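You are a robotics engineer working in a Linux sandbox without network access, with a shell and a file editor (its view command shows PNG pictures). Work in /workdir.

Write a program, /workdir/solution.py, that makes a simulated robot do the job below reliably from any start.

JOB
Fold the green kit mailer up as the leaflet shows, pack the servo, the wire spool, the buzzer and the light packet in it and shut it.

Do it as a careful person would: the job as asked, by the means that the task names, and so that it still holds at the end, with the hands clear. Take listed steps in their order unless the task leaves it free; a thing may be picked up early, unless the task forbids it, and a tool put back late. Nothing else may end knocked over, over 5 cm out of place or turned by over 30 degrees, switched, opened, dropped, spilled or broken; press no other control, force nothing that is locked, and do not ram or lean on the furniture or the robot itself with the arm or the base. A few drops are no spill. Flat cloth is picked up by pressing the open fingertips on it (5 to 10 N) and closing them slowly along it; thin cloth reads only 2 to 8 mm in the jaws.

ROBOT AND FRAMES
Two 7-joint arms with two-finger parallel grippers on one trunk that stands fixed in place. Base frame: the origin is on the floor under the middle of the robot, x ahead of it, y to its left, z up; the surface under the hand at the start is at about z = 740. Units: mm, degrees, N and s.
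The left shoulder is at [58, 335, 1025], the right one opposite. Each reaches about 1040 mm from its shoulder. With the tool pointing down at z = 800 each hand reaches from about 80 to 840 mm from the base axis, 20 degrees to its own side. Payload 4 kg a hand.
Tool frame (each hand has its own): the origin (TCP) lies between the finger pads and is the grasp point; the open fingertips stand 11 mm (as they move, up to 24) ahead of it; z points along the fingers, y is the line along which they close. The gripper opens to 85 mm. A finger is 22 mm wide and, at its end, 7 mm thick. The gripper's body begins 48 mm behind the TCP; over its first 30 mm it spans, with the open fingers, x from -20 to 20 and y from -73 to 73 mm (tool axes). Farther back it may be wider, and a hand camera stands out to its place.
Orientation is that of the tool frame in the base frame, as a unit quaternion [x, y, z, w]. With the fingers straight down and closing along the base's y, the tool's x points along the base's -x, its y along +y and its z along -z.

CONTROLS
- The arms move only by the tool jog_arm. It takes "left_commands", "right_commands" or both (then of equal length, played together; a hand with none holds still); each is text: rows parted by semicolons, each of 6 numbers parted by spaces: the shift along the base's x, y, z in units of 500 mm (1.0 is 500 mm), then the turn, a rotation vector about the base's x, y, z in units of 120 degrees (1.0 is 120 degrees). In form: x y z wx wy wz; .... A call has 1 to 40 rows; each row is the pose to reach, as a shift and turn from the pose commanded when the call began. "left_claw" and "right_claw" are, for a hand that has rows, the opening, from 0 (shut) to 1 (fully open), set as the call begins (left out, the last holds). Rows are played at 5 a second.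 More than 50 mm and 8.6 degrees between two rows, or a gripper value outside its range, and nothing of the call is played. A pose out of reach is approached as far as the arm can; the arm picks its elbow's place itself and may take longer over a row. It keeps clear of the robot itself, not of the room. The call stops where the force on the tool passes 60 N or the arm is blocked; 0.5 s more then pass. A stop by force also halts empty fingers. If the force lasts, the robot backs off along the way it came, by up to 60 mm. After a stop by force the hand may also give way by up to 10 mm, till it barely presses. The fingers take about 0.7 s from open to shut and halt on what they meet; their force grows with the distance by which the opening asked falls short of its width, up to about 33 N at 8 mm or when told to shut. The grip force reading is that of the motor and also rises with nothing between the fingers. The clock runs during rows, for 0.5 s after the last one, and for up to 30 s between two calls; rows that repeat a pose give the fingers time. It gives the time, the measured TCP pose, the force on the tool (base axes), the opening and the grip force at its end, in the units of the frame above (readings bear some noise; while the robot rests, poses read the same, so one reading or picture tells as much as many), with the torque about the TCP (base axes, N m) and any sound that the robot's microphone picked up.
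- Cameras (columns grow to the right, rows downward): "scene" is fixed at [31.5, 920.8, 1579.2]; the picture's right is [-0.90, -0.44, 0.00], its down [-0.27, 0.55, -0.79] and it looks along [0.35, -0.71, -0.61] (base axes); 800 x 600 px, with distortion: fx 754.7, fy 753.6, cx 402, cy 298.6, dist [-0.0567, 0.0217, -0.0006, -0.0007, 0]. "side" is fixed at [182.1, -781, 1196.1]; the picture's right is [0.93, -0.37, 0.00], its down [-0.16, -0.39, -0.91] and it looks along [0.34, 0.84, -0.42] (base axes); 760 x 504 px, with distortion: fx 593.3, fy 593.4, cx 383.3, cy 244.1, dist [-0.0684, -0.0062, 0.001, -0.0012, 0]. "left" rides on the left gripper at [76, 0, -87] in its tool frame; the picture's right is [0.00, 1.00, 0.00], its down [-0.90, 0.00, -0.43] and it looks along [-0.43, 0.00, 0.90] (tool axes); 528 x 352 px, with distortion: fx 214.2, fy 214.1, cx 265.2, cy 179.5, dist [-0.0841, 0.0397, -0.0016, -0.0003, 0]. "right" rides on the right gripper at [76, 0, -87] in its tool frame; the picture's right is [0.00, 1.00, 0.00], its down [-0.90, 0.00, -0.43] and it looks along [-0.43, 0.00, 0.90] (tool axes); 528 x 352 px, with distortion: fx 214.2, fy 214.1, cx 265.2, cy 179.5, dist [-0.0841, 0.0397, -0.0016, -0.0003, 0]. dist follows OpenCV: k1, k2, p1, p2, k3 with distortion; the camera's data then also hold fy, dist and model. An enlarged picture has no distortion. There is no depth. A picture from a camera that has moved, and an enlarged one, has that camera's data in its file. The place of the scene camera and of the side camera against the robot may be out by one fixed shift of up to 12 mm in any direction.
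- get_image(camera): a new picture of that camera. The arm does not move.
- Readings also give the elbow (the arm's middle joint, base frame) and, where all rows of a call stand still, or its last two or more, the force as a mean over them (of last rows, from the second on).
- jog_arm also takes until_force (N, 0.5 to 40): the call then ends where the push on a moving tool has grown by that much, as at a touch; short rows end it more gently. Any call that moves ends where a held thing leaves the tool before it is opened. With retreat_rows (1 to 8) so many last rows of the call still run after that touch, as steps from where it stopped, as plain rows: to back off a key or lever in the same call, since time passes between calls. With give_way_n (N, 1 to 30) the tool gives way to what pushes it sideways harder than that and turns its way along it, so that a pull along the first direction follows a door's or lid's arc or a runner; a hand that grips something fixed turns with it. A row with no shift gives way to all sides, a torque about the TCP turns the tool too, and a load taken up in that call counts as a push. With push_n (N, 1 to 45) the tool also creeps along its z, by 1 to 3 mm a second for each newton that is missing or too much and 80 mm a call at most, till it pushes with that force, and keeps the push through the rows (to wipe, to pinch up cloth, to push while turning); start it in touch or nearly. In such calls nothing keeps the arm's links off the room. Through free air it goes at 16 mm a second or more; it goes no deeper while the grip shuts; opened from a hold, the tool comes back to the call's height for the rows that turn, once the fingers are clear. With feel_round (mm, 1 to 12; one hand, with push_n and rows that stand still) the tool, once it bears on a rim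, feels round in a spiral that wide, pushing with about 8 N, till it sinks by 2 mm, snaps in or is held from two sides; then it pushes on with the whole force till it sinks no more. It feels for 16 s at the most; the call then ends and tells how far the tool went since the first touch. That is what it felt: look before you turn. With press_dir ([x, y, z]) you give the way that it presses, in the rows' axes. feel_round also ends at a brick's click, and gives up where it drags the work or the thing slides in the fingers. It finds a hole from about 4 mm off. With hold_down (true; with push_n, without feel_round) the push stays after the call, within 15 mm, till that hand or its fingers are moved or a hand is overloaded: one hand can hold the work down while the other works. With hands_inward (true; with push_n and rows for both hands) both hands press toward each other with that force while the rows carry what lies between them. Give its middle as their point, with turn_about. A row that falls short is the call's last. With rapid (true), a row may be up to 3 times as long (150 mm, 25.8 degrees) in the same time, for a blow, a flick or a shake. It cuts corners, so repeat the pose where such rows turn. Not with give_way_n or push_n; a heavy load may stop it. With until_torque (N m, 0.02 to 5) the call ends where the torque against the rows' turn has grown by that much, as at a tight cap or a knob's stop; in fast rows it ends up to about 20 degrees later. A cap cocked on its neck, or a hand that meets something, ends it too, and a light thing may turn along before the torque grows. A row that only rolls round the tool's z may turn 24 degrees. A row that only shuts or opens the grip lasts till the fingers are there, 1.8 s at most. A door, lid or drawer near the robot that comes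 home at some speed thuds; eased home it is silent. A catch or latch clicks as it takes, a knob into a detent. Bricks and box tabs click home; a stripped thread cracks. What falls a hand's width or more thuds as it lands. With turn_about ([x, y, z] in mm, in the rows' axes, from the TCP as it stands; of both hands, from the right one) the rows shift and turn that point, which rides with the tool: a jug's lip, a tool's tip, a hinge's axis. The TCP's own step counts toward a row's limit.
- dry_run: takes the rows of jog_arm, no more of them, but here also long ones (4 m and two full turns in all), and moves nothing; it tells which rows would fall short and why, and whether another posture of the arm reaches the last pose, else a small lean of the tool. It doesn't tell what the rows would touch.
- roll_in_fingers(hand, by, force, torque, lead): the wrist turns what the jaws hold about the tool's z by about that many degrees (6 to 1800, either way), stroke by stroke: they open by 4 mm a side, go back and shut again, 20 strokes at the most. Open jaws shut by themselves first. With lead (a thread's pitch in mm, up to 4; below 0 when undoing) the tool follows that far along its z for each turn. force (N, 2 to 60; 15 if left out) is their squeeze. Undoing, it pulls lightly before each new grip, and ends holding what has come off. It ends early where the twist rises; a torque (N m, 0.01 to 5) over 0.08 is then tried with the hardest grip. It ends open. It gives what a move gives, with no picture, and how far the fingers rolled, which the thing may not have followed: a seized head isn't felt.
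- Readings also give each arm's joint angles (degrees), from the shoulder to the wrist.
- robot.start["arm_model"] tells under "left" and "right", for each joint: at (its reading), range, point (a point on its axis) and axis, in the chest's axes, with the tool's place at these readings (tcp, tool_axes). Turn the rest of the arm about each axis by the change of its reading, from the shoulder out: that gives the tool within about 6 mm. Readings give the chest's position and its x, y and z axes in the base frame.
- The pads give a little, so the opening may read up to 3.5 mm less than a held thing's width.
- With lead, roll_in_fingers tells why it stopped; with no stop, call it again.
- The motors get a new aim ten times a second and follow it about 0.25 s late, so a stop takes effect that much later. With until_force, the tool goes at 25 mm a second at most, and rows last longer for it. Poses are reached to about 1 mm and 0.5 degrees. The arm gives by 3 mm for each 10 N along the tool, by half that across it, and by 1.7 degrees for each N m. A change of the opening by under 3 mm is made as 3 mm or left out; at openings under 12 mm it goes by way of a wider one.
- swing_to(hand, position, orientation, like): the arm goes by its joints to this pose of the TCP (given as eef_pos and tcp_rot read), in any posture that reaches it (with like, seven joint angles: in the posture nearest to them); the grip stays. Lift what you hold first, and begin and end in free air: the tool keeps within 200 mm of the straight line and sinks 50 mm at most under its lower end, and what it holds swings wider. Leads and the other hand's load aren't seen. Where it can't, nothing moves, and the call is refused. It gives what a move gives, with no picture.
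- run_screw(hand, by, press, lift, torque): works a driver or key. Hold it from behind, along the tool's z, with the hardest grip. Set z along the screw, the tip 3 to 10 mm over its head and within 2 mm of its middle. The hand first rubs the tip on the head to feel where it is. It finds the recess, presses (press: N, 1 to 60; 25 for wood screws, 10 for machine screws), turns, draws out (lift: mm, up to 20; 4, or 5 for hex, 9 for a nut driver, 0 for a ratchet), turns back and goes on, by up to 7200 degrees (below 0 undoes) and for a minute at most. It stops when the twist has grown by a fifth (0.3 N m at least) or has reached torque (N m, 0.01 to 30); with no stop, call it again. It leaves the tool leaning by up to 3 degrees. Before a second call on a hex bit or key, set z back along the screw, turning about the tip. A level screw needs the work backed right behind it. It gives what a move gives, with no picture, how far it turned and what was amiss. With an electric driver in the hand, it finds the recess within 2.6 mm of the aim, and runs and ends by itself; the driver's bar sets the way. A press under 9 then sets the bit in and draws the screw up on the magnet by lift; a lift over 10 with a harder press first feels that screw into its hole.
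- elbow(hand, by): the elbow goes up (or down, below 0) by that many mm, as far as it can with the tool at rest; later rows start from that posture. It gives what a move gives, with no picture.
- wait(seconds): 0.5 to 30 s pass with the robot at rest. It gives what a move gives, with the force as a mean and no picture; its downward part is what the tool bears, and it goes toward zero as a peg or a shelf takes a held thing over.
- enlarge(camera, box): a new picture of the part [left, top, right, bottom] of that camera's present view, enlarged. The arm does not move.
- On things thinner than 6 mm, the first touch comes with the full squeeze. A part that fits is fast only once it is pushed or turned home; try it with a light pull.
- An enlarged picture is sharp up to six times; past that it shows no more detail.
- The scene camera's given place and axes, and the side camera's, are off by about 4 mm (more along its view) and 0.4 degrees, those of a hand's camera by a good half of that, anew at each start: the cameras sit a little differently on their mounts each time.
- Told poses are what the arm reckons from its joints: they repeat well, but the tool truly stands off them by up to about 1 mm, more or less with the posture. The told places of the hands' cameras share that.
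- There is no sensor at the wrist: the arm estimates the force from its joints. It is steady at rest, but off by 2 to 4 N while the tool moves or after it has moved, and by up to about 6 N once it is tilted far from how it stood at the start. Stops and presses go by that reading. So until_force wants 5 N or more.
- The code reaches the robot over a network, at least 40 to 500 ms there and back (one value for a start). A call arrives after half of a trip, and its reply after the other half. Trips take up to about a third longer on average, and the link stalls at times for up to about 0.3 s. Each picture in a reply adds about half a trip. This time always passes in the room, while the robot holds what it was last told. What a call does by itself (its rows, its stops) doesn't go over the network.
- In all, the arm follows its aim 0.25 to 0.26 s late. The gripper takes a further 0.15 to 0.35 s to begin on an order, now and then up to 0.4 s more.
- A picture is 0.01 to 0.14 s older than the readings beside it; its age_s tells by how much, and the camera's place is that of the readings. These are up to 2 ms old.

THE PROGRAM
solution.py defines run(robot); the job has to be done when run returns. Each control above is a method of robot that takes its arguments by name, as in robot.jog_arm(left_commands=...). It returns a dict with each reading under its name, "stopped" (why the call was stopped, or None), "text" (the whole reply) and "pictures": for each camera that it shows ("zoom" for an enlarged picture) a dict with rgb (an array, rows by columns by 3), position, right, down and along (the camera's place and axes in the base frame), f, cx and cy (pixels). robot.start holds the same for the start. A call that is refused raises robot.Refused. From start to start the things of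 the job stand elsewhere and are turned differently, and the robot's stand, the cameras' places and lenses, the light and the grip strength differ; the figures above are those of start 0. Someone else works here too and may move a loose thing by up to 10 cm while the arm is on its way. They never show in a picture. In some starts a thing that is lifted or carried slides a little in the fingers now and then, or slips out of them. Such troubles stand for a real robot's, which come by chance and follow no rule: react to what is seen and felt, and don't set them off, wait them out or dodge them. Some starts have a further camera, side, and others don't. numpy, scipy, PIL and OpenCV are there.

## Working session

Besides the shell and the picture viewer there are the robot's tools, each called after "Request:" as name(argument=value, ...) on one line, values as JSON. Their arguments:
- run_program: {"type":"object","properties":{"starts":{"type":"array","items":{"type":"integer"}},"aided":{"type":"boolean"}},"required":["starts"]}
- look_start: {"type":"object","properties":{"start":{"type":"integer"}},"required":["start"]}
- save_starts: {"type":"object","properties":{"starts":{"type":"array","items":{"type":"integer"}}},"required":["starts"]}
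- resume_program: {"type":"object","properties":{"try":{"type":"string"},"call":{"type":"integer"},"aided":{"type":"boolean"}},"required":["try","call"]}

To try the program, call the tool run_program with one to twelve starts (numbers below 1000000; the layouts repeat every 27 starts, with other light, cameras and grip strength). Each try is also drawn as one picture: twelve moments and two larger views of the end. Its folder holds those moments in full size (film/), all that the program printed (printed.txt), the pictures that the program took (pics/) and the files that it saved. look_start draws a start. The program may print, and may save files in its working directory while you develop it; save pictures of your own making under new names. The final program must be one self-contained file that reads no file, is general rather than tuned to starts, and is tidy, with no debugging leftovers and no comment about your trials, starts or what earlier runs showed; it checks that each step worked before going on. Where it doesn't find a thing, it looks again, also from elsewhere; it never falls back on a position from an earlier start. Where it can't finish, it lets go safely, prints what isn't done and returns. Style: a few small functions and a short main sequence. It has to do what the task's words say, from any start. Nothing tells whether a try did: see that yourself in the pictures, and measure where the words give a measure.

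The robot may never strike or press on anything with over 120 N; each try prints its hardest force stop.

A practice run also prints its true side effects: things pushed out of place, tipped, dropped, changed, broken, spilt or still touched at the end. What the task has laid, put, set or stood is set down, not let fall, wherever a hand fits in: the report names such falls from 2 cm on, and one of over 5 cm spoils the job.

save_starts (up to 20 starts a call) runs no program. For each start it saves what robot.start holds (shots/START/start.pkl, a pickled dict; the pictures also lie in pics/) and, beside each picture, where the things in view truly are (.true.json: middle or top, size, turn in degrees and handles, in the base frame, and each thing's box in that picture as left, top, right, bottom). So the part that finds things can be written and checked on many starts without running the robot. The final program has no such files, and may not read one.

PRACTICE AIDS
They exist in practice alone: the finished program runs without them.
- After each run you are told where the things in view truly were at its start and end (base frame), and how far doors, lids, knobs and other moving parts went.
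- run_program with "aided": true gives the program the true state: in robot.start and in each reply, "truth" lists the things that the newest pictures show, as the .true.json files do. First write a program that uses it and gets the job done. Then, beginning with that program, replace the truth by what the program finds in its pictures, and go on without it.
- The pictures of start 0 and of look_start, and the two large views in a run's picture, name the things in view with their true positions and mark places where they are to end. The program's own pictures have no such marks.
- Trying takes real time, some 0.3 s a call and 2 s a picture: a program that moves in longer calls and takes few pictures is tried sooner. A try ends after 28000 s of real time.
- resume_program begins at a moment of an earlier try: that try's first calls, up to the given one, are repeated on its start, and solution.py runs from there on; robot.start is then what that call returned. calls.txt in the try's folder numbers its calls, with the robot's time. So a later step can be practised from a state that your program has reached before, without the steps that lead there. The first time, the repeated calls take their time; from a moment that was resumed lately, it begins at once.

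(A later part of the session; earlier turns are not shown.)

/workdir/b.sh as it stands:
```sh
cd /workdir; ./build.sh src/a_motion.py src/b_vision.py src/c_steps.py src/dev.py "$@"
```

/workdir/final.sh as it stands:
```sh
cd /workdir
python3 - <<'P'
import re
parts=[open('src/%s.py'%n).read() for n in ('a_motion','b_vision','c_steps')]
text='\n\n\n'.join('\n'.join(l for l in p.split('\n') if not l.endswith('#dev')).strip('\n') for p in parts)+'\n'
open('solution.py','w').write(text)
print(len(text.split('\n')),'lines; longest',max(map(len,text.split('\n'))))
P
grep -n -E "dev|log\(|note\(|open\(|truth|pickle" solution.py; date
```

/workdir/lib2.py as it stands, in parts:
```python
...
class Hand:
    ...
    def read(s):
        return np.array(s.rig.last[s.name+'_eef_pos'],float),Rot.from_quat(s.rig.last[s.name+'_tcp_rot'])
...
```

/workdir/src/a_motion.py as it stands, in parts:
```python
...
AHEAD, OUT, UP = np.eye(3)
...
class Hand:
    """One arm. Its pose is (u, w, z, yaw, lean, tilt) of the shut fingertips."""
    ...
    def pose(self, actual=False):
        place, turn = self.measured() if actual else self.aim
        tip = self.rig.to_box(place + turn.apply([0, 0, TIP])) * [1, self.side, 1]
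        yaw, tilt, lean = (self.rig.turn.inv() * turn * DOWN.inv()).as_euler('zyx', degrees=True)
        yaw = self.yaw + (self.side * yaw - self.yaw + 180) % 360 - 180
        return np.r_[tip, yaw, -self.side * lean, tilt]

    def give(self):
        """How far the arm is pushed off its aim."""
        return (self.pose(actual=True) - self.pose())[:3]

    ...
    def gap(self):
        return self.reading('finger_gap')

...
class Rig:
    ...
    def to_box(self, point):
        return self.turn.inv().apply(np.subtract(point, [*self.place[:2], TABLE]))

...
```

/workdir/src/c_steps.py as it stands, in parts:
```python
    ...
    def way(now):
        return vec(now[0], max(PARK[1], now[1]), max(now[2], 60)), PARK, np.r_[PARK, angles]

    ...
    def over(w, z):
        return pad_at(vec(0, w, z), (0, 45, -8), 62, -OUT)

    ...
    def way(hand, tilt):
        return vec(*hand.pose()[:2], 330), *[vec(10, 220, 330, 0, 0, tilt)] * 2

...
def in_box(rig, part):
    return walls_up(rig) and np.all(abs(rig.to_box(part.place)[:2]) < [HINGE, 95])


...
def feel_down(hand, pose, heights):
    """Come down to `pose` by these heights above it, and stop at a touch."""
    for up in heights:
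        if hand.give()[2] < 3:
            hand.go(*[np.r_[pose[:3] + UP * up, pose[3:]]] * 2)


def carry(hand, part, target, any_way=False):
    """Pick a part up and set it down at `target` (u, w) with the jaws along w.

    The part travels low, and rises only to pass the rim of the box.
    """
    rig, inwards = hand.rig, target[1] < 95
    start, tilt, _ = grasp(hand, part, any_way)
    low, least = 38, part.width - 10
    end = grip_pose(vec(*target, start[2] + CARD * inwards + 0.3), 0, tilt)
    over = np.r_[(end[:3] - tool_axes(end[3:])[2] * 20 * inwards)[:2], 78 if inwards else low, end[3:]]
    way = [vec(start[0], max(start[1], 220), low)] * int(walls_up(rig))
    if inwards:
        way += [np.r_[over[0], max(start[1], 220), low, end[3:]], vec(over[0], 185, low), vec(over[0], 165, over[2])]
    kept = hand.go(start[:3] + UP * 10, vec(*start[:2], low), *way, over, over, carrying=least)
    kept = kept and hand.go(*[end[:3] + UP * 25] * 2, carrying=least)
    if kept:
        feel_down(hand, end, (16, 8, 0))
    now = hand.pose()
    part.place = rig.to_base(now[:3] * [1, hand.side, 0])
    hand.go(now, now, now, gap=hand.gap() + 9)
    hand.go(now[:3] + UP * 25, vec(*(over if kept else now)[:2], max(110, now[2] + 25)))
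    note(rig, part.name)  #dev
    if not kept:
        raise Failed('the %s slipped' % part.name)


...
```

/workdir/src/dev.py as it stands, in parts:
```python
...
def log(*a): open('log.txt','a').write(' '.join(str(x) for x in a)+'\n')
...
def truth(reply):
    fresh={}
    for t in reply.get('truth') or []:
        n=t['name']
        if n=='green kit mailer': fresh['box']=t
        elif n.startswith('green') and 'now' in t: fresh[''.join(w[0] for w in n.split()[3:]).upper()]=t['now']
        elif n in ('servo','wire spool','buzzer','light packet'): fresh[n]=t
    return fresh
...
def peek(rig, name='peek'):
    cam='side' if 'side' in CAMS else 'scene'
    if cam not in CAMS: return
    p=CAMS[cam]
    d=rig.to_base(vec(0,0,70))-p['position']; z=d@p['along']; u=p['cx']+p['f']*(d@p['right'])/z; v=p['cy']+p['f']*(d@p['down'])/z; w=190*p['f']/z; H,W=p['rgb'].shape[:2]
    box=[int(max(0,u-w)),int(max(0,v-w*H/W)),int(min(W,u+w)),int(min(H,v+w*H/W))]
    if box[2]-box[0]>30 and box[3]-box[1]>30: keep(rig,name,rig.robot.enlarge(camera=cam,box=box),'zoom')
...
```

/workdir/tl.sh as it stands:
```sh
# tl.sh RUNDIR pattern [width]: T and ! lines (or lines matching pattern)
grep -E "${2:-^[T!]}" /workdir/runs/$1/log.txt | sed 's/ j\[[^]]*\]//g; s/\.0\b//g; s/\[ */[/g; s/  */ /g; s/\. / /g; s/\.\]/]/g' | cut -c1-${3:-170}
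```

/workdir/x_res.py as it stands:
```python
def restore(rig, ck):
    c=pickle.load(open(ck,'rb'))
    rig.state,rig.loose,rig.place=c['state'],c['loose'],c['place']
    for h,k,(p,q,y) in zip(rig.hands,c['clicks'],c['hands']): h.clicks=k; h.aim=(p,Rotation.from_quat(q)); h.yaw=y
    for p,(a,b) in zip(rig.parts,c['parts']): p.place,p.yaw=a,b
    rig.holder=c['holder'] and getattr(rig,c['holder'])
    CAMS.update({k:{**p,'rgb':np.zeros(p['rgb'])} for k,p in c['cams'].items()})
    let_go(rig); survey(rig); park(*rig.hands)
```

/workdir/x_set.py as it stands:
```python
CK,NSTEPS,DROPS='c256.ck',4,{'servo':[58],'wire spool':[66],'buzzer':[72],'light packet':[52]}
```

```bash
cd /workdir && python3 - <<'P'
p='src/c_steps.py'; s=open(p).read()
def rep(a,b):
    global s
    assert s.count(a)==1,a
    s=s.replace(a,b)
rep('''        if hand.give()[2] < 3:
            hand.go(*[np.r_[pose[:3] + UP * up, pose[3:]]] * 2)
''','''        hand.go(*[np.r_[pose[:3] + UP * up, pose[3:]]] * 2)
        if hand.give()[2] > 3:
            return
''')
rep('''    kept = kept and hand.go(*[end[:3] + UP * 25] * 2, carrying=least)
    if kept:
        feel_down(hand, end, (16, 8, 0))
''','''    if kept:
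        feel_down(hand, end, (25, 16, 8, 0))
''')
rep('''    low, least = 38, part.width - 10
''','''    low = 38
''')
rep("*way, over, over, carrying=least)","*way, over, over, carrying=part.width - 10)")
open(p,'w').write(s)
P
cat > x_drop.py <<'P'
_go=Hand.go; _carry=carry; CUR=[None]
def carry(hand, part, target, any_way=False):
    CUR[0]=part.name if target[1]<95 and not in_box(hand.rig,part) else None
    return _carry(hand,part,target,any_way)
def go(self,*way,gap=None,**o):
    if 'carrying' in o and CUR[0] and DROPS.get(CUR[0]) and len(way)>4:
        w=DROPS[CUR[0]].pop(0); over=way[-1]
        _go(self,*way[:-2],np.r_[over[0],w,over[2:]],**o); now=self.pose(); g=self.gap()
        _go(self,now,now,now,now,gap=g+8); _go(self,np.r_[over[0],max(w-60,over[1]),over[2]+40],gap=25)
        f=truth(self.rig.reply).get(CUR[0]); log('D',CUR[0],w,f and (np.round(self.rig.to_box(f['centre'])),f['yaw'],f['tilt'])); peek(self.rig)
        return False
    return _go(self,*way,gap=gap,**o)
Hand.go=go
def select(rig, steps):
    restore(rig,'/workdir/runs/053_start5003/'+CK)
    k=[n for n,*_ in steps].index('pack the servo')
    return steps[k:k+NSTEPS]
P
echo "CK,NSTEPS,DROPS='c256.ck',8,{'servo':[60],'wire spool':[],'buzzer':[72],'light packet':[100]}" > x_set.py; ./b.sh x_res.py x_set.py x_drop.py; python3 -c "import solution"
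```

```text
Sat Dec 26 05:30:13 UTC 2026
```

Request:
resume_program(try="053_start5003", call=256, aided=true)

```text
start 5003: the program ran to its end; ended at 989 s after 223 calls; force stops 0; side effects: kit servo was dropped, not set down; kit buzzer was dropped, not set down; servo was let fall 6 cm into its place; buzzer was let fall 5 cm into its place; picture: runs/060_start5003/film.png
truly, at the start (base frame, mm): green kit mailer middle [405.0, -1.0, 741.0], turned -67.0 degrees; servo middle [439.0, 254.0, 749.0], turned -139.0 degrees; green kit mailer inside top [409.0, 1.0, 743.0], turned -67.0 degrees; wire spool middle [591.0, 285.0, 750.0], turned -120.0 degrees; buzzer middle [670.0, -338.0, 748.0], turned -159.0 degrees; light packet middle [618.0, -181.0, 749.0], turned -6.0 degrees; green kit mailer right inner wall middle [483.0, -184.0, 741.0], turned to 0.0 degrees (shut 90.0, open 0.0); green kit mailer left lid wing middle [523.0, 169.0, 741.0], turned to 0.0 degrees (shut 90.0, open 0.0); green kit mailer right wall top middle [470.0, -152.0, 741.0], turned to 0.0 degrees (shut 90.0, open 0.0); green kit mailer right outer wall middle [456.0, -120.0, 741.0], turned to -0.0 degrees (shut 90.0, open 0.0); green kit mailer right back ear middle [532.0, -77.0, 741.0], turned to 0.0 degrees (shut 90.0, open 0.0); green kit mailer left back ear middle [438.0, 144.0, 741.0], turned to 0.0 degrees (shut 90.0, open 0.0); green kit mailer lid middle [566.0, 68.0, 741.0], turned to -0.0 degrees (shut 90.0, open 0.0); green kit mailer right front ear middle [372.0, -145.0, 741.0], turned to -0.0 degrees (shut 90.0, open 0.0); green kit mailer right lid wing middle [609.0, -34.0, 741.0], turned to 0.0 degrees (shut 90.0, open 0.0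); green kit mailer back wall middle [486.0, 34.0, 741.0], turned to -0.0 degrees (shut 90.0, open 0.0)
truly, at the end (base frame, mm): green kit mailer middle [455.0, 3.0, 741.0], turned -92.0 degrees; servo middle [484.0, 36.0, 752.0], turned 88.0 degrees; buzzer middle [429.0, -50.0, 751.0], turned 151.0 degrees; light packet middle [431.0, 27.0, 752.0], turned 89.0 degrees; green kit mailer right wall top middle [452.0, -92.0, 805.0], turned to 82.8 degrees (shut 90.0, open 0.0); green kit mailer left wall top middle [458.0, 98.0, 804.0], turned to 93.2 degrees (shut 90.0, open 0.0); green kit mailer right outer wall middle [452.0, -96.0, 773.0], turned to 89.6 degrees (shut 90.0, open 0.0); green kit mailer left outer wall middle [458.0, 101.0, 773.0], turned to 89.6 degrees (shut 90.0, open 0.0); green kit mailer right inner wall middle [452.0, -89.0, 774.0], turned to 96.5 degrees (shut 90.0, open 0.0); green kit mailer left lid wing middle [459.0, 90.0, 779.0], turned to 89.1 degrees (shut 90.0, open 0.0); green kit mailer left inner wall middle [458.0, 94.0, 773.0], turned to 86.2 degrees (shut 90.0, open 0.0); green kit mailer right lid wing middle [453.0, -84.0, 779.0], turned to 91.4 degrees (shut 90.0, open 0.0); green kit mailer lid middle [455.0, 3.0, 802.0], turned to 91.2 degrees (shut 90.0, open 0.0); green kit mailer tuck flap middle [401.0, 4.0, 772.0], turned to 88.4 degrees (shut 90.0, open 0.0); green kit mailer front wall middle [398.0, 4.0, 773.0], turned to 89.2 degrees (shut 90.0, open 0.0); green kit mailer back wall middle [511.0, 1.0, 773.0], turned to 91.1 degrees (shut 90.0, open 0.0)
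truly, parts that move: green kit mailer right inner wall turns from 90 (shut) to 0 (open) degrees: 0 at the start, 0 to 96.5 on the way, 96.5 at the end; green kit mailer left lid wing turns from 90 (shut) to 0 (open) degrees: 0 at the start, 0 to 155.9 on the way, 89.1 at the end; green kit mailer right wall top turns from 90 (shut) to 0 (open) degrees: 0 at the start, 0 to 83.4 on the way, 82.8 at the end; green kit mailer right outer wall turns from 90 (shut) to 0 (open) degrees: -0 at the start, -0 to 90.4 on the way, 89.6 at the end; green kit mailer right back ear turns from 90 (shut) to 0 (open) degrees: 0 at the start, 0 to 90.1 on the way, 89.5 at the end; green kit mailer left back ear turns from 90 (shut) to 0 (open) degrees: 0 at the start, 0 to 90.1 on the way, 89.5 at the end; green kit mailer lid turns from 90 (shut) to 0 (open) degrees: -0 at the start, -12.5 to 91.2 on the way, 91.2 at the end; green kit mailer right front ear turns from 90 (shut) to 0 (open) degrees: -0 at the start, -0 to 89.5 on the way, 89.5 at the end
Trouble: the servo slipped
Trouble: the buzzer slipped
Trouble: the light packet slipped
The mailer is folded, packed and shut.
```

```bash
cd /workdir; ./tl.sh $(ls runs | tail -1) '^[DS!T]| drag | feel_down ' 230 | sed -E 's/; [A-Z]+ -?[0-9]+//g' | cut -c1-120 | awk '/bend the left/{exit} !/feel_down/ || /e\[[^ ]* [^ ]* ([2-9]|[1-9][0-9])/' | head -60
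```

```text
S 584 call 10 pack the servo
D servo 60 (array([14., 59., 12]), 91, 0)
T 603 servo : box 456 1 yaw 0; ser(14 59 11)
! 603 TROUBLE pack the servo slipped
 638 feel_down l 14.9 57.4 24.4 -0 0 -14 F[2 0 7] e[0.6 -0.6 5 ] g0
 642 drag l 27.2 29.3 114.1 -0 0 -17 F[1 1 -1] e[0.2 0.3 0.9] g0
T 642 servo : box 456 2 yaw 0; ser(26 31 12)
S 654 call 52 pack the wire spool
 675 feel_down l 26.4 -30.2 14.8 0 -1 -17 F[-1 1 13] e[0.4 -1.2 8.1] g48
! 677 carry l 26.1 -29.8 14.9 0 -1 -17 F[0 1 0] e[0.1 -0.8 8.2] g57
T 678 wire spool : box 456 1 yaw 0; ser(26 33 12); wir(26 -29 13)
S 687 call 69 pack the buzzer
D buzzer 72 (array([-26., -68., 24]), 179, 93)
T 708 buzzer : box 456 1 yaw 0; ser(26 34 11); wir(26 -28 12); buz(-25 -67 23)
! 708 TROUBLE pack the buzzer slipped
 738 feel_down r -24.9 56.6 42.9 0 -0 -4 F[0 1 6] e[0.4 -1.4 3.4] g0
 741 drag r -25.6 19.8 111.5 0 -0 -4 F[0 1 -2] e[-0.6 -0.3 0.7] g0
T 741 buzzer : box 457 -1 yaw 0; ser(27 34 11); wir(26 -28 12); buz(-24 -43 10)
S 753 call 107 pack the light packet
D light packet 100 (array([-28., -157., 9]), -90, 180)
T 772 light packet : box 457 -1 yaw 0; ser(26 34 11); wir(26 -28 12); buz(-24 -43 10); lig(-27 -157 8)
! 772 TROUBLE pack the light packet slipped
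T 807 light packet : box 457 -1 yaw 0; ser(26 34 12); wir(26 -28 13); buz(-24 -43 11); lig(10 -352 9)
T 830 light packet : box 456 5 yaw -1; ser(26 40 12); wir(24 -23 13); buz(-26 -46 11); lig(-25 30 12)
```

```bash
cd /workdir && grep -E "^[.!] (66[6-9]|67[0-9]) " runs/060*/log.txt | cut -c1-330; grep -E "feel_down" runs/060*/log.txt | tail -9 | cut -c1-150; grep -E "^[.!] (82[0-9]|83[0-1]) " runs/060*/log.txt | cut -c1-200 | tail -4
```

```text
. 666 grasp l 134.9 393.6 4.7 0 0 -17 F[ 1  1 -1] e[-0.2  0.8  0.9] g48 j[-37  52 -44 107  72  32 126]
. 671 carry l 19.4 -29.1 78.0 0 0 -17 F[ 2  1 -1] e[-0.7 -0.1 -0. ] g48 j[ 19  48 -50  96  64  56  84]
. 672 feel_down l 25.6 -28.6 32.3 0 0 -17 F[ 1 -1 -1] e[-0.4  0.4  0.5] g48 j[ 21  52 -46  97  68  52  80]
. 673 feel_down l 25.9 -28.6 23.5 0 0 -17 F[0 0 0] e[-0.1  0.4  0.7] g48 j[ 21  53 -45  98  69  51  79]
. 674 feel_down l 25.5 -29.2 15.5 0 0 -17 F[1 0 0] e[-0.5 -0.2  0.7] g48 j[ 21  54 -44  98  70  50  78]
. 675 feel_down l 26.4 -30.2 14.8 0 -1 -17 F[-1  1 13] e[ 0.4 -1.2  8.1] g48 j[ 22  54 -44  97  70  51  78]
! 677 carry l 26.1 -29.8 14.9 0 -1 -17 F[0 1 0] e[ 0.1 -0.8  8.2] g57 j[ 22  54 -44  97  70  51  78]
. 678 carry l 20.3 -28.7 110.8 0 0 -17 F[2 0 0] e[0.1 0.3 0.8] g57 j[ 18  45 -51  94  59  58  88]
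. 738 feel_down r -24.9 56.6 42.9 0 -0 -4 F[0 1 6] e[ 0.4 -1.4  3.4] g0 j[ 11  44 -42 105  46  46 103]
. 802 feel_down r 11.4 353.4 26.3 0 -0 -0 F[ 0  1 -2] e[0.1 0.  0. ] g44 j[-34  46 -46 112  48  44 139]
. 802 feel_down r 11.2 353.7 17.3 0 -0 -0 F[-1  1 -2] e[-0.1  0.3  0. ] g44 j[-33  46 -45 112  49  43 138]
. 803 feel_down r 11.4 353.7 9.0 0 -0 -0 F[-1  1  0] e[ 0.1  0.3 -0.3] g44 j[-32  47 -44 112  50  42 138]
. 804 feel_down r 12.0 352.9 1.9 0 -0 -0 F[-1  1  0] e[ 0.7 -0.5  0.6] g44 j[-32  48 -43 112  51  41 137]
. 824 feel_down r -24.8 -26.7 24.6 -0 -0 -4 F[-1  0 -2] e[0.2 0.3 0.1] g68 j[ 21  52 -42  94  48  51  97]
. 825 feel_down r -24.8 -26.8 14.9 -0 -0 -4 F[-1  1 -1] e[ 0.2  0.2 -0.6] g68 j[ 21  53 -42  94  48  50  97]
. 826 feel_down r -24.2 -26.9 7.3 -0 -0 -4 F[-1  1 -2] e[ 0.8  0.1 -0.2] g68 j[ 21  53 -41  94  49  49  96]
. 827 feel_down r -24.5 -27.4 -0.1 -0 0 -4 F[-1  2 -1] e[ 0.5 -0.4  0.4] g68 j[ 22  54 -41  94  50  48  96]
. 826 feel_down r -24.2 -26.9 7.3 -0 -0 -4 F[-1  1 -2] e[ 0.8  0.1 -0.2] g68 j[ 21  53 -41  94  49  49  96]
. 827 feel_down r -24.5 -27.4 -0.1 -0 0 -4 F[-1  2 -1] e[ 0.5 -0.4  0.4] g68 j[ 22  54 -41  94  50  48  96]
. 829 carry r -24.5 -27.2 -0.3 -0 0 -4 F[-1  2 -3] e[ 0.5 -0.2  0.2] g78 j[ 22  54 -41  95  50  48  96]
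. 830 carry r -26.1 -26.8 110.5 -0 0 -4 F[ 1  0 -2] e[0.3 0.2 0.5] g78 j[ 18  45 -48  90  41  61 103]
```

```bash
cd /workdir && ./final.sh && cp solution.py old/final_v2.py && cp -r src old/src_v2 && python3 -m pyflakes solution.py 2>&1 | head
```

```text
1351 lines; longest 120
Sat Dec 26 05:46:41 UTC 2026
python3.13: No module named pyflakes
```

Request:
run_program(starts=[20001,20002,20003,20004,20005,20006,20007,20008,20009,20010,20011,20012])

```text
start 20001: the program ran to its end; ended at 1001 s after 401 calls; force stops 0; side effects: none; picture: runs/061_start20001/film.png
truly, at the start (base frame, mm): green kit mailer middle [352.0, 9.0, 741.0], turned -94.0 degrees; servo middle [385.0, 313.0, 749.0], turned 52.0 degrees; green kit mailer inside top [356.0, 8.0, 743.0], turned -94.0 degrees; wire spool middle [552.0, 303.0, 750.0], turned -97.0 degrees; buzzer middle [523.0, -250.0, 748.0], turned -92.0 degrees; light packet middle [384.0, -303.0, 749.0], turned -77.0 degrees; green kit mailer right back ear middle [430.0, -117.0, 741.0], turned to 0.0 degrees (shut 90.0, open 0.0); green kit mailer right lid wing middle [519.0, -113.0, 741.0], turned to 0.0 degrees (shut 90.0, open 0.0); green kit mailer right wall top middle [341.0, -156.0, 741.0], turned to 0.0 degrees (shut 90.0, open 0.0); green kit mailer right outer wall middle [343.0, -121.0, 741.0], turned to -0.0 degrees (shut 90.0, open 0.0); green kit mailer right inner wall middle [338.0, -190.0, 741.0], turned to 0.0 degrees (shut 90.0, open 0.0); green kit mailer left inner wall middle [365.0, 207.0, 741.0], turned to 0.0 degrees (shut 90.0, open 0.0); green kit mailer left back ear middle [446.0, 122.0, 741.0], turned to 0.0 degrees (shut 90.0, open 0.0); green kit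 mailer left wall top middle [363.0, 173.0, 741.0], turned to 0.0 degrees (shut 90.0, open 0.0); green kit mailer left lid wing middle [534.0, 107.0, 741.0], turned to 0.0 degrees (shut 90.0, open 0.0); green kit mailer back wall middle [440.0, 3.0, 741.0], turned to -0.0 degrees (shut 90.0, open 0.0)
truly, at the end (base frame, mm): green kit mailer middle [452.0, -2.0, 741.0], turned -89.0 degrees; servo middle [480.0, -36.0, 752.0], turned -89.0 degrees; green kit mailer inside top [456.0, -2.0, 743.0], turned -89.0 degrees; wire spool middle [480.0, 28.0, 753.0], turned -98.0 degrees; buzzer middle [430.0, 44.0, 751.0], turned -90.0 degrees; light packet middle [429.0, -25.0, 752.0], turned -90.0 degrees; green kit mailer left wall top middle [451.0, 93.0, 804.0], turned to 93.8 degrees (shut 90.0, open 0.0); green kit mailer right wall top middle [453.0, -97.0, 805.0], turned to 88.3 degrees (shut 90.0, open 0.0); green kit mailer left outer wall middle [451.0, 97.0, 773.0], turned to 89.6 degrees (shut 90.0, open 0.0); green kit mailer right outer wall middle [453.0, -100.0, 773.0], turned to 89.6 degrees (shut 90.0, open 0.0); green kit mailer left front ear middle [419.0, 93.0, 772.0], turned to 89.5 degrees (shut 90.0, open 0.0); green kit mailer left inner wall middle [451.0, 90.0, 773.0], turned to 85.5 degrees (shut 90.0, open 0.0); green kit mailer right front ear middle [422.0, -97.0, 772.0], turned to 89.5 degrees (shut 90.0, open 0.0); green kit mailer left lid wing middle [452.0, 84.0, 779.0], turned to 92.0 degrees (shut 90.0, open 0.0); green kit mailer right inner wall middle [453.0, -93.0, 774.0], turned to 91.1 degrees (shut 90.0, open 0.0); green kit mailer right lid wing middle [454.0, -88.0, 779.0], turned to 92.0 degrees (shut 90.0, open 0.0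)
truly, parts that move: green kit mailer right back ear turns from 90 (shut) to 0 (open) degrees: 0 at the start, -65.9 to 143.8 on the way, 89.5 at the end; green kit mailer right lid wing turns from 90 (shut) to 0 (open) degrees: 0 at the start, 0 to 158.8 on the way, 92 at the end; green kit mailer right wall top turns from 90 (shut) to 0 (open) degrees: 0 at the start, -0.4 to 91.8 on the way, 88.3 at the end; green kit mailer right outer wall turns from 90 (shut) to 0 (open) degrees: -0 at the start, -0.1 to 90.4 on the way, 89.6 at the end; green kit mailer right inner wall turns from 90 (shut) to 0 (open) degrees: 0 at the start, 0 to 110.2 on the way, 91.1 at the end; green kit mailer left inner wall turns from 90 (shut) to 0 (open) degrees: 0 at the start, 0 to 99.1 on the way, 85.5 at the end; green kit mailer left back ear turns from 90 (shut) to 0 (open) degrees: 0 at the start, -65.9 to 144.7 on the way, 89.5 at the end; green kit mailer left wall top turns from 90 (shut) to 0 (open) degrees: 0 at the start, -0.6 to 99.1 on the way, 93.8 at the end
The mailer is folded, packed and shut.

start 20002: the program ran to its end; ended at 886 s after 385 calls; force stops 0; side effects: none; picture: runs/061_start20002/film.png
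truly, at the start (base frame, mm): green kit mailer middle [352.0, 72.0, 741.0], turned -111.0 degrees; servo middle [407.0, 387.0, 749.0], turned -40.0 degrees; green kit mailer inside top [355.0, 71.0, 743.0], turned -111.0 degrees; wire spool middle [582.0, 264.0, 750.0], turned -17.0 degrees; buzzer middle [500.0, -290.0, 748.0], turned 38.0 degrees; light packet middle [617.0, -210.0, 749.0], turned 161.0 degrees; green kit mailer left back ear middle [475.0, 153.0, 741.0], turned to 0.0 degrees (shut 90.0, open 0.0); green kit mailer left inner wall middle [423.0, 258.0, 741.0], turned to 0.0 degrees (shut 90.0, open 0.0); green kit mailer left wall top middle [410.0, 226.0, 741.0], turned to 0.0 degrees (shut 90.0, open 0.0); green kit mailer left outer wall middle [398.0, 193.0, 741.0], turned to -0.0 degrees (shut 90.0, open 0.0); green kit mailer right lid wing middle [476.0, -93.0, 741.0], turned to 0.0 degrees (shut 90.0, open 0.0); green kit mailer left lid wing middle [554.0, 113.0, 741.0], turned to 0.0 degrees (shut 90.0, open 0.0); green kit mailer right back ear middle [390.0, -71.0, 741.0], turned to 0.0 degrees (shut 90.0, open 0.0); green kit mailer left front ear middle [313.0, 215.0, 741.0], turned to -0.0 degrees (shut 90.0, open 0.0); green kit mailer lid middle [515.0, 10.0, 741.0], turned to -0.0 degrees (shut 90.0, open 0.0); green kit mailer back wall middle [434.0, 41.0, 741.0], turned to -0.0 degrees (shut 90.0, open 0.0)
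truly, at the end (base frame, mm): green kit mailer middle [453.0, -5.0, 742.0], turned -89.0 degrees; servo middle [480.0, -39.0, 753.0], turned -89.0 degrees; green kit mailer inside top [457.0, -5.0, 743.0], turned -89.0 degrees; wire spool middle [479.0, 25.0, 753.0], turned -17.0 degrees; buzzer middle [428.0, 41.0, 752.0], turned 38.0 degrees; light packet middle [429.0, -27.0, 752.0], turned -90.0 degrees; green kit mailer left wall top middle [450.0, 90.0, 804.0], turned to 95.0 degrees (shut 90.0, open 0.0); green kit mailer right wall top middle [455.0, -100.0, 805.0], turned to 83.9 degrees (shut 90.0, open 0.0); green kit mailer left outer wall middle [450.0, 94.0, 773.0], turned to 89.6 degrees (shut 90.0, open 0.0); green kit mailer right outer wall middle [455.0, -103.0, 773.0], turned to 89.6 degrees (shut 90.0, open 0.0); green kit mailer left front ear middle [419.0, 89.0, 772.0], turned to 89.5 degrees (shut 90.0, open 0.0); green kit mailer left inner wall middle [451.0, 87.0, 773.0], turned to 85.3 degrees (shut 90.0, open 0.0); green kit mailer left lid wing middle [452.0, 81.0, 779.0], turned to 92.2 degrees (shut 90.0, open 0.0); green kit mailer left back ear middle [481.0, 91.0, 771.0], turned to 89.5 degrees (shut 90.0, open 0.0); green kit mailer right front ear middle [423.0, -101.0, 772.0], turned to 89.5 degrees (shut 90.0, open 0.0); green kit mailer right inner wall middle [455.0, -96.0, 774.0], turned to 95.5 degrees (shut 90.0, open 0.0)
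truly, parts that move: green kit mailer left back ear turns from 90 (shut) to 0 (open) degrees: 0 at the start, -67.6 to 143.8 on the way, 89.5 at the end; green kit mailer left inner wall turns from 90 (shut) to 0 (open) degrees: 0 at the start, 0 to 102.5 on the way, 85.3 at the end; green kit mailer left wall top turns from 90 (shut) to 0 (open) degrees: 0 at the start, -0.5 to 99.4 on the way, 95 at the end; green kit mailer left outer wall turns from 90 (shut) to 0 (open) degrees: -0 at the start, -0.1 to 90.4 on the way, 89.6 at the end; green kit mailer right lid wing turns from 90 (shut) to 0 (open) degrees: 0 at the start, -0.2 to 158.8 on the way, 91.6 at the end; green kit mailer left lid wing turns from 90 (shut) to 0 (open) degrees: 0 at the start, 0 to 159.6 on the way, 92.2 at the end; green kit mailer right back ear turns from 90 (shut) to 0 (open) degrees: 0 at the start, -67.6 to 141.6 on the way, 89.5 at the end; green kit mailer left front ear turns from 90 (shut) to 0 (open) degrees: -0 at the start, -54.5 to 144.1 on the way, 89.5 at the end
The mailer is folded, packed and shut.

start 20003: the program ran to its end; ended at 893 s after 390 calls; force stops 0; side effects: none; picture: runs/061_start20003/film.png
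truly, at the start (base frame, mm): green kit mailer middle [318.0, -18.0, 741.0], turned -111.0 degrees; servo middle [575.0, 197.0, 749.0], turned -4.0 degrees; green kit mailer inside top [321.0, -20.0, 743.0], turned -111.0 degrees; wire spool middle [296.0, 299.0, 750.0], turned -121.0 degrees; buzzer middle [328.0, -304.0, 748.0], turned 166.0 degrees; light packet middle [446.0, -396.0, 749.0], turned -147.0 degrees; green kit mailer left inner wall middle [391.0, 167.0, 741.0], turned to 0.0 degrees (shut 90.0, open 0.0); green kit mailer left wall top middle [378.0, 135.0, 741.0], turned to 0.0 degrees (shut 90.0, open 0.0); green kit mailer left back ear middle [442.0, 62.0, 741.0], turned to 0.0 degrees (shut 90.0, open 0.0); green kit mailer right lid wing middle [440.0, -185.0, 741.0], turned to 0.0 degrees (shut 90.0, open 0.0); green kit mailer left outer wall middle [365.0, 103.0, 741.0], turned to -0.0 degrees (shut 90.0, open 0.0); green kit mailer left lid wing middle [521.0, 20.0, 741.0], turned to 0.0 degrees (shut 90.0, open 0.0); green kit mailer right back ear middle [354.0, -161.0, 741.0], turned to 0.0 degrees (shut 90.0, open 0.0); green kit mailer tuck flap middle [557.0, -112.0, 741.0], turned to -0.0 degrees (shut 90.0, open 0.0); green kit mailer left front ear middle [281.0, 125.0, 741.0], turned to -0.0 degrees (shut 90.0, open 0.0); green kit mailer lid middle [480.0, -82.0, 741.0], turned to -0.0 degrees (shut 90.0, open 0.0)
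truly, at the end (base frame, mm): green kit mailer middle [451.0, -6.0, 742.0], turned -90.0 degrees; servo middle [479.0, -39.0, 753.0], turned -92.0 degrees; green kit mailer inside top [455.0, -6.0, 743.0], turned -90.0 degrees; wire spool middle [479.0, 24.0, 753.0], turned -121.0 degrees; buzzer middle [428.0, 41.0, 752.0], turned 169.0 degrees; light packet middle [429.0, -28.0, 752.0], turned -90.0 degrees; green kit mailer left wall top middle [450.0, 89.0, 804.0], turned to 95.0 degrees (shut 90.0, open 0.0); green kit mailer right wall top middle [451.0, -101.0, 805.0], turned to 87.3 degrees (shut 90.0, open 0.0); green kit mailer left outer wall middle [450.0, 93.0, 773.0], turned to 89.6 degrees (shut 90.0, open 0.0); green kit mailer right outer wall middle [451.0, -104.0, 773.0], turned to 89.6 degrees (shut 90.0, open 0.0); green kit mailer left front ear middle [418.0, 89.0, 772.0], turned to 89.5 degrees (shut 90.0, open 0.0); green kit mailer left inner wall middle [450.0, 86.0, 773.0], turned to 85.3 degrees (shut 90.0, open 0.0); green kit mailer right front ear middle [420.0, -101.0, 772.0], turned to 89.5 degrees (shut 90.0, open 0.0); green kit mailer right inner wall middle [451.0, -97.0, 774.0], turned to 92.1 degrees (shut 90.0, open 0.0); green kit mailer left lid wing middle [451.0, 81.0, 779.0], turned to 91.1 degrees (shut 90.0, open 0.0); green kit mailer right lid wing middle [452.0, -92.0, 779.0], turned to 91.4 degrees (shut 90.0, open 0.0)
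truly, parts that move: green kit mailer left inner wall turns from 90 (shut) to 0 (open) degrees: 0 at the start, 0 to 107.6 on the way, 85.3 at the end; green kit mailer left wall top turns from 90 (shut) to 0 (open) degrees: 0 at the start, -0.6 to 98.6 on the way, 95 at the end; green kit mailer left back ear turns from 90 (shut) to 0 (open) degrees: 0 at the start, -69.4 to 146.6 on the way, 89.5 at the end; green kit mailer right lid wing turns from 90 (shut) to 0 (open) degrees: 0 at the start, -0.1 to 157.9 on the way, 91.4 at the end; green kit mailer left outer wall turns from 90 (shut) to 0 (open) degrees: -0 at the start, -0.1 to 90.4 on the way, 89.6 at the end; green kit mailer left lid wing turns from 90 (shut) to 0 (open) degrees: 0 at the start, 0 to 158.1 on the way, 91.1 at the end; green kit mailer right back ear turns from 90 (shut) to 0 (open) degrees: 0 at the start, -69.4 to 143.8 on the way, 89.5 at the end; green kit mailer tuck flap turns from 90 (shut) to 0 (open) degrees: -0 at the start, -0.3 to 115.7 on the way, 88.4 at the end
The mailer is folded, packed and shut.

start 20004: the program ran to its end; ended at 961 s after 407 calls; force stops 0; side effects: none; picture: runs/061_start20004/film.png
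truly, at the start (base frame, mm): green kit mailer middle [317.0, 11.0, 741.0], turned -89.0 degrees; servo middle [415.0, 286.0, 749.0], turned 97.0 degrees; green kit mailer inside top [321.0, 11.0, 743.0], turned -89.0 degrees; wire spool middle [531.0, 265.0, 750.0], turned -140.0 degrees; buzzer middle [607.0, -196.0, 748.0], turned 93.0 degrees; light packet middle [487.0, -267.0, 749.0], turned 116.0 degrees; green kit mailer right lid wing middle [493.0, -97.0, 741.0], turned to 0.0 degrees (shut 90.0, open 0.0); green kit mailer right back ear middle [405.0, -108.0, 741.0], turned to 0.0 degrees (shut 90.0, open 0.0); green kit mailer right inner wall middle [319.0, -189.0, 741.0], turned to 0.0 degrees (shut 90.0, open 0.0); green kit mailer right wall top middle [319.0, -154.0, 741.0], turned to 0.0 degrees (shut 90.0, open 0.0); green kit mailer right outer wall middle [318.0, -119.0, 741.0], turned to -0.0 degrees (shut 90.0, open 0.0); green kit mailer left lid wing middle [490.0, 123.0, 741.0], turned to 0.0 degrees (shut 90.0, open 0.0); green kit mailer left back ear middle [402.0, 132.0, 741.0], turned to 0.0 degrees (shut 90.0, open 0.0); green kit mailer left inner wall middle [314.0, 210.0, 741.0], turned to 0.0 degrees (shut 90.0, open 0.0); green kit mailer lid middle [491.0, 13.0, 741.0], turned to -0.0 degrees (shut 90.0, open 0.0); green kit mailer left wall top middle [314.0, 175.0, 741.0], turned to 0.0 degrees (shut 90.0, open 0.0)
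truly, at the end (base frame, mm): green kit mailer middle [451.0, -5.0, 741.0], turned -89.0 degrees; servo middle [481.0, -39.0, 752.0], turned 91.0 degrees; green kit mailer inside top [455.0, -5.0, 743.0], turned -89.0 degrees; wire spool middle [478.0, 24.0, 753.0], turned -138.0 degrees; buzzer middle [428.0, 42.0, 751.0], turned 94.0 degrees; light packet middle [426.0, -27.0, 752.0], turned 91.0 degrees; green kit mailer right wall top middle [452.0, -100.0, 804.0], turned to 91.2 degrees (shut 90.0, open 0.0); green kit mailer left wall top middle [449.0, 90.0, 805.0], turned to 86.4 degrees (shut 90.0, open 0.0); green kit mailer right outer wall middle [452.0, -103.0, 773.0], turned to 89.6 degrees (shut 90.0, open 0.0); green kit mailer left outer wall middle [449.0, 94.0, 773.0], turned to 89.6 degrees (shut 90.0, open 0.0); green kit mailer right front ear middle [420.0, -100.0, 772.0], turned to 89.5 degrees (shut 90.0, open 0.0); green kit mailer right inner wall middle [452.0, -96.0, 773.0], turned to 88.2 degrees (shut 90.0, open 0.0); green kit mailer right lid wing middle [453.0, -91.0, 779.0], turned to 92.4 degrees (shut 90.0, open 0.0); green kit mailer left front ear middle [418.0, 90.0, 772.0], turned to 89.5 degrees (shut 90.0, open 0.0); green kit mailer right back ear middle [483.0, -100.0, 771.0], turned to 89.5 degrees (shut 90.0, open 0.0); green kit mailer left inner wall middle [449.0, 87.0, 774.0], turned to 93.0 degrees (shut 90.0, open 0.0)
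truly, parts that move: green kit mailer right lid wing turns from 90 (shut) to 0 (open) degrees: 0 at the start, 0 to 161 on the way, 92.4 at the end; green kit mailer right back ear turns from 90 (shut) to 0 (open) degrees: 0 at the start, -69.6 to 143 on the way, 89.5 at the end; green kit mailer right inner wall turns from 90 (shut) to 0 (open) degrees: 0 at the start, 0 to 110.9 on the way, 88.2 at the end; green kit mailer right wall top turns from 90 (shut) to 0 (open) degrees: 0 at the start, -0.5 to 93.4 on the way, 91.2 at the end; green kit mailer right outer wall turns from 90 (shut) to 0 (open) degrees: -0 at the start, -0.1 to 90.4 on the way, 89.6 at the end; green kit mailer left lid wing turns from 90 (shut) to 0 (open) degrees: 0 at the start, 0 to 158.9 on the way, 90.7 at the end; green kit mailer left back ear turns from 90 (shut) to 0 (open) degrees: 0 at the start, -69.6 to 145.6 on the way, 89.5 at the end; green kit mailer left inner wall turns from 90 (shut) to 0 (open) degrees: 0 at the start, 0 to 110.5 on the way, 93 at the end
Trouble: the servo slipped
The mailer is folded, packed and shut.

start 20005: the program ran to its end; ended at 902 s after 406 calls; force stops 0; side effects: none; picture: runs/061_start20005/film.png
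truly, at the start (base frame, mm): green kit mailer middle [422.0, -54.0, 741.0], turned -124.0 degrees; servo middle [569.0, 264.0, 749.0], turned 14.0 degrees; green kit mailer inside top [425.0, -57.0, 743.0], turned -124.0 degrees; wire spool middle [592.0, 187.0, 750.0], turned 178.0 degrees; buzzer middle [451.0, -316.0, 748.0], turned -102.0 degrees; light packet middle [407.0, -520.0, 749.0], turned 150.0 degrees; green kit mailer right lid wing middle [505.0, -244.0, 741.0], turned to 0.0 degrees (shut 90.0, open 0.0); green kit mailer left inner wall middle [533.0, 111.0, 741.0], turned to 0.0 degrees (shut 90.0, open 0.0); green kit mailer left wall top middle [514.0, 82.0, 741.0], turned to 0.0 degrees (shut 90.0, open 0.0); green kit mailer left outer wall middle [495.0, 53.0, 741.0], turned to -0.0 degrees (shut 90.0, open 0.0); green kit mailer left front ear middle [417.0, 94.0, 741.0], turned to -0.0 degrees (shut 90.0, open 0.0); green kit mailer right back ear middle [426.0, -202.0, 741.0], turned to 0.0 degrees (shut 90.0, open 0.0); green kit mailer tuck flap middle [635.0, -198.0, 741.0], turned to -0.0 degrees (shut 90.0, open 0.0); green kit mailer lid middle [566.0, -152.0, 741.0], turned to -0.0 degrees (shut 90.0, open 0.0); green kit mailer left back ear middle [561.0, -3.0, 741.0], turned to 0.0 degrees (shut 90.0, open 0.0); green kit mailer back wall middle [495.0, -104.0, 741.0], turned to -0.0 degrees (shut 90.0, open 0.0)
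truly, at the end (base frame, mm): green kit mailer middle [453.0, -4.0, 741.0], turned -90.0 degrees; servo middle [479.0, -38.0, 752.0], turned -91.0 degrees; green kit mailer inside top [457.0, -4.0, 743.0], turned -90.0 degrees; wire spool middle [480.0, 26.0, 753.0], turned 177.0 degrees; buzzer middle [430.0, 42.0, 751.0], turned -100.0 degrees; light packet middle [427.0, -26.0, 752.0], turned -90.0 degrees; green kit mailer right wall top middle [453.0, -99.0, 804.0], turned to 93.6 degrees (shut 90.0, open 0.0); green kit mailer left wall top middle [453.0, 91.0, 804.0], turned to 94.6 degrees (shut 90.0, open 0.0); green kit mailer right outer wall middle [453.0, -102.0, 773.0], turned to 89.6 degrees (shut 90.0, open 0.0); green kit mailer left outer wall middle [453.0, 95.0, 773.0], turned to 89.6 degrees (shut 90.0, open 0.0); green kit mailer left front ear middle [421.0, 91.0, 772.0], turned to 89.5 degrees (shut 90.0, open 0.0); green kit mailer right front ear middle [421.0, -99.0, 772.0], turned to 89.5 degrees (shut 90.0, open 0.0); green kit mailer right inner wall middle [453.0, -95.0, 773.0], turned to 85.7 degrees (shut 90.0, open 0.0); green kit mailer left lid wing middle [454.0, 83.0, 779.0], turned to 90.5 degrees (shut 90.0, open 0.0); green kit mailer left inner wall middle [453.0, 88.0, 773.0], turned to 84.7 degrees (shut 90.0, open 0.0); green kit mailer right lid wing middle [454.0, -90.0, 779.0], turned to 92.5 degrees (shut 90.0, open 0.0)
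truly, parts that move: green kit mailer right lid wing turns from 90 (shut) to 0 (open) degrees: 0 at the start, -0.1 to 159.9 on the way, 92.5 at the end; green kit mailer left inner wall turns from 90 (shut) to 0 (open) degrees: 0 at the start, 0 to 99.4 on the way, 84.7 at the end; green kit mailer left wall top turns from 90 (shut) to 0 (open) degrees: 0 at the start, -0.6 to 99.4 on the way, 94.6 at the end; green kit mailer left outer wall turns from 90 (shut) to 0 (open) degrees: -0 at the start, -0.1 to 90.4 on the way, 89.6 at the end; green kit mailer left front ear turns from 90 (shut) to 0 (open) degrees: -0 at the start, -60.4 to 144.4 on the way, 89.5 at the end; green kit mailer right back ear turns from 90 (shut) to 0 (open) degrees: 0 at the start, -71 to 144.6 on the way, 89.5 at the end; green kit mailer tuck flap turns from 90 (shut) to 0 (open) degrees: -0 at the start, -0.7 to 116.6 on the way, 88.4 at the end; green kit mailer lid turns from 90 (shut) to 0 (open) degrees: -0 at the start, -13.8 to 91.2 on the way, 91.2 at the end
Trouble: the buzzer slipped
The mailer is folded, packed and shut.

start 20006: the program ran to its end; ended at 924 s after 413 calls; force stops 0; side effects: none; picture: runs/061_start20006/film.png
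truly, at the start (base frame, mm): green kit mailer middle [404.0, 3.0, 741.0], turned -61.0 degrees; servo middle [472.0, 264.0, 749.0], turned -29.0 degrees; green kit mailer inside top [408.0, 5.0, 743.0], turned -61.0 degrees; wire spool middle [606.0, 259.0, 750.0], turned -7.0 degrees; buzzer middle [425.0, -317.0, 748.0], turned 151.0 degrees; light packet middle [667.0, -196.0, 749.0], turned -107.0 degrees; green kit mailer left lid wing middle [505.0, 183.0, 741.0], turned to 0.0 degrees (shut 90.0, open 0.0); green kit mailer left back ear middle [423.0, 150.0, 741.0], turned to 0.0 degrees (shut 90.0, open 0.0); green kit mailer right inner wall middle [500.0, -172.0, 741.0], turned to 0.0 degrees (shut 90.0, open 0.0); green kit mailer lid middle [557.0, 86.0, 741.0], turned to -0.0 degrees (shut 90.0, open 0.0); green kit mailer tuck flap middle [630.0, 126.0, 741.0], turned to -0.0 degrees (shut 90.0, open 0.0); green kit mailer right wall top middle [483.0, -142.0, 741.0], turned to 0.0 degrees (shut 90.0, open 0.0); green kit mailer back wall middle [482.0, 45.0, 741.0], turned to -0.0 degrees (shut 90.0, open 0.0); green kit mailer left wall top middle [325.0, 147.0, 741.0], turned to 0.0 degrees (shut 90.0, open 0.0); green kit mailer left outer wall middle [342.0, 117.0, 741.0], turned to -0.0 degrees (shut 90.0, open 0.0); green kit mailer left inner wall middle [309.0, 178.0, 741.0], turned to 0.0 degrees (shut 90.0, open 0.0)
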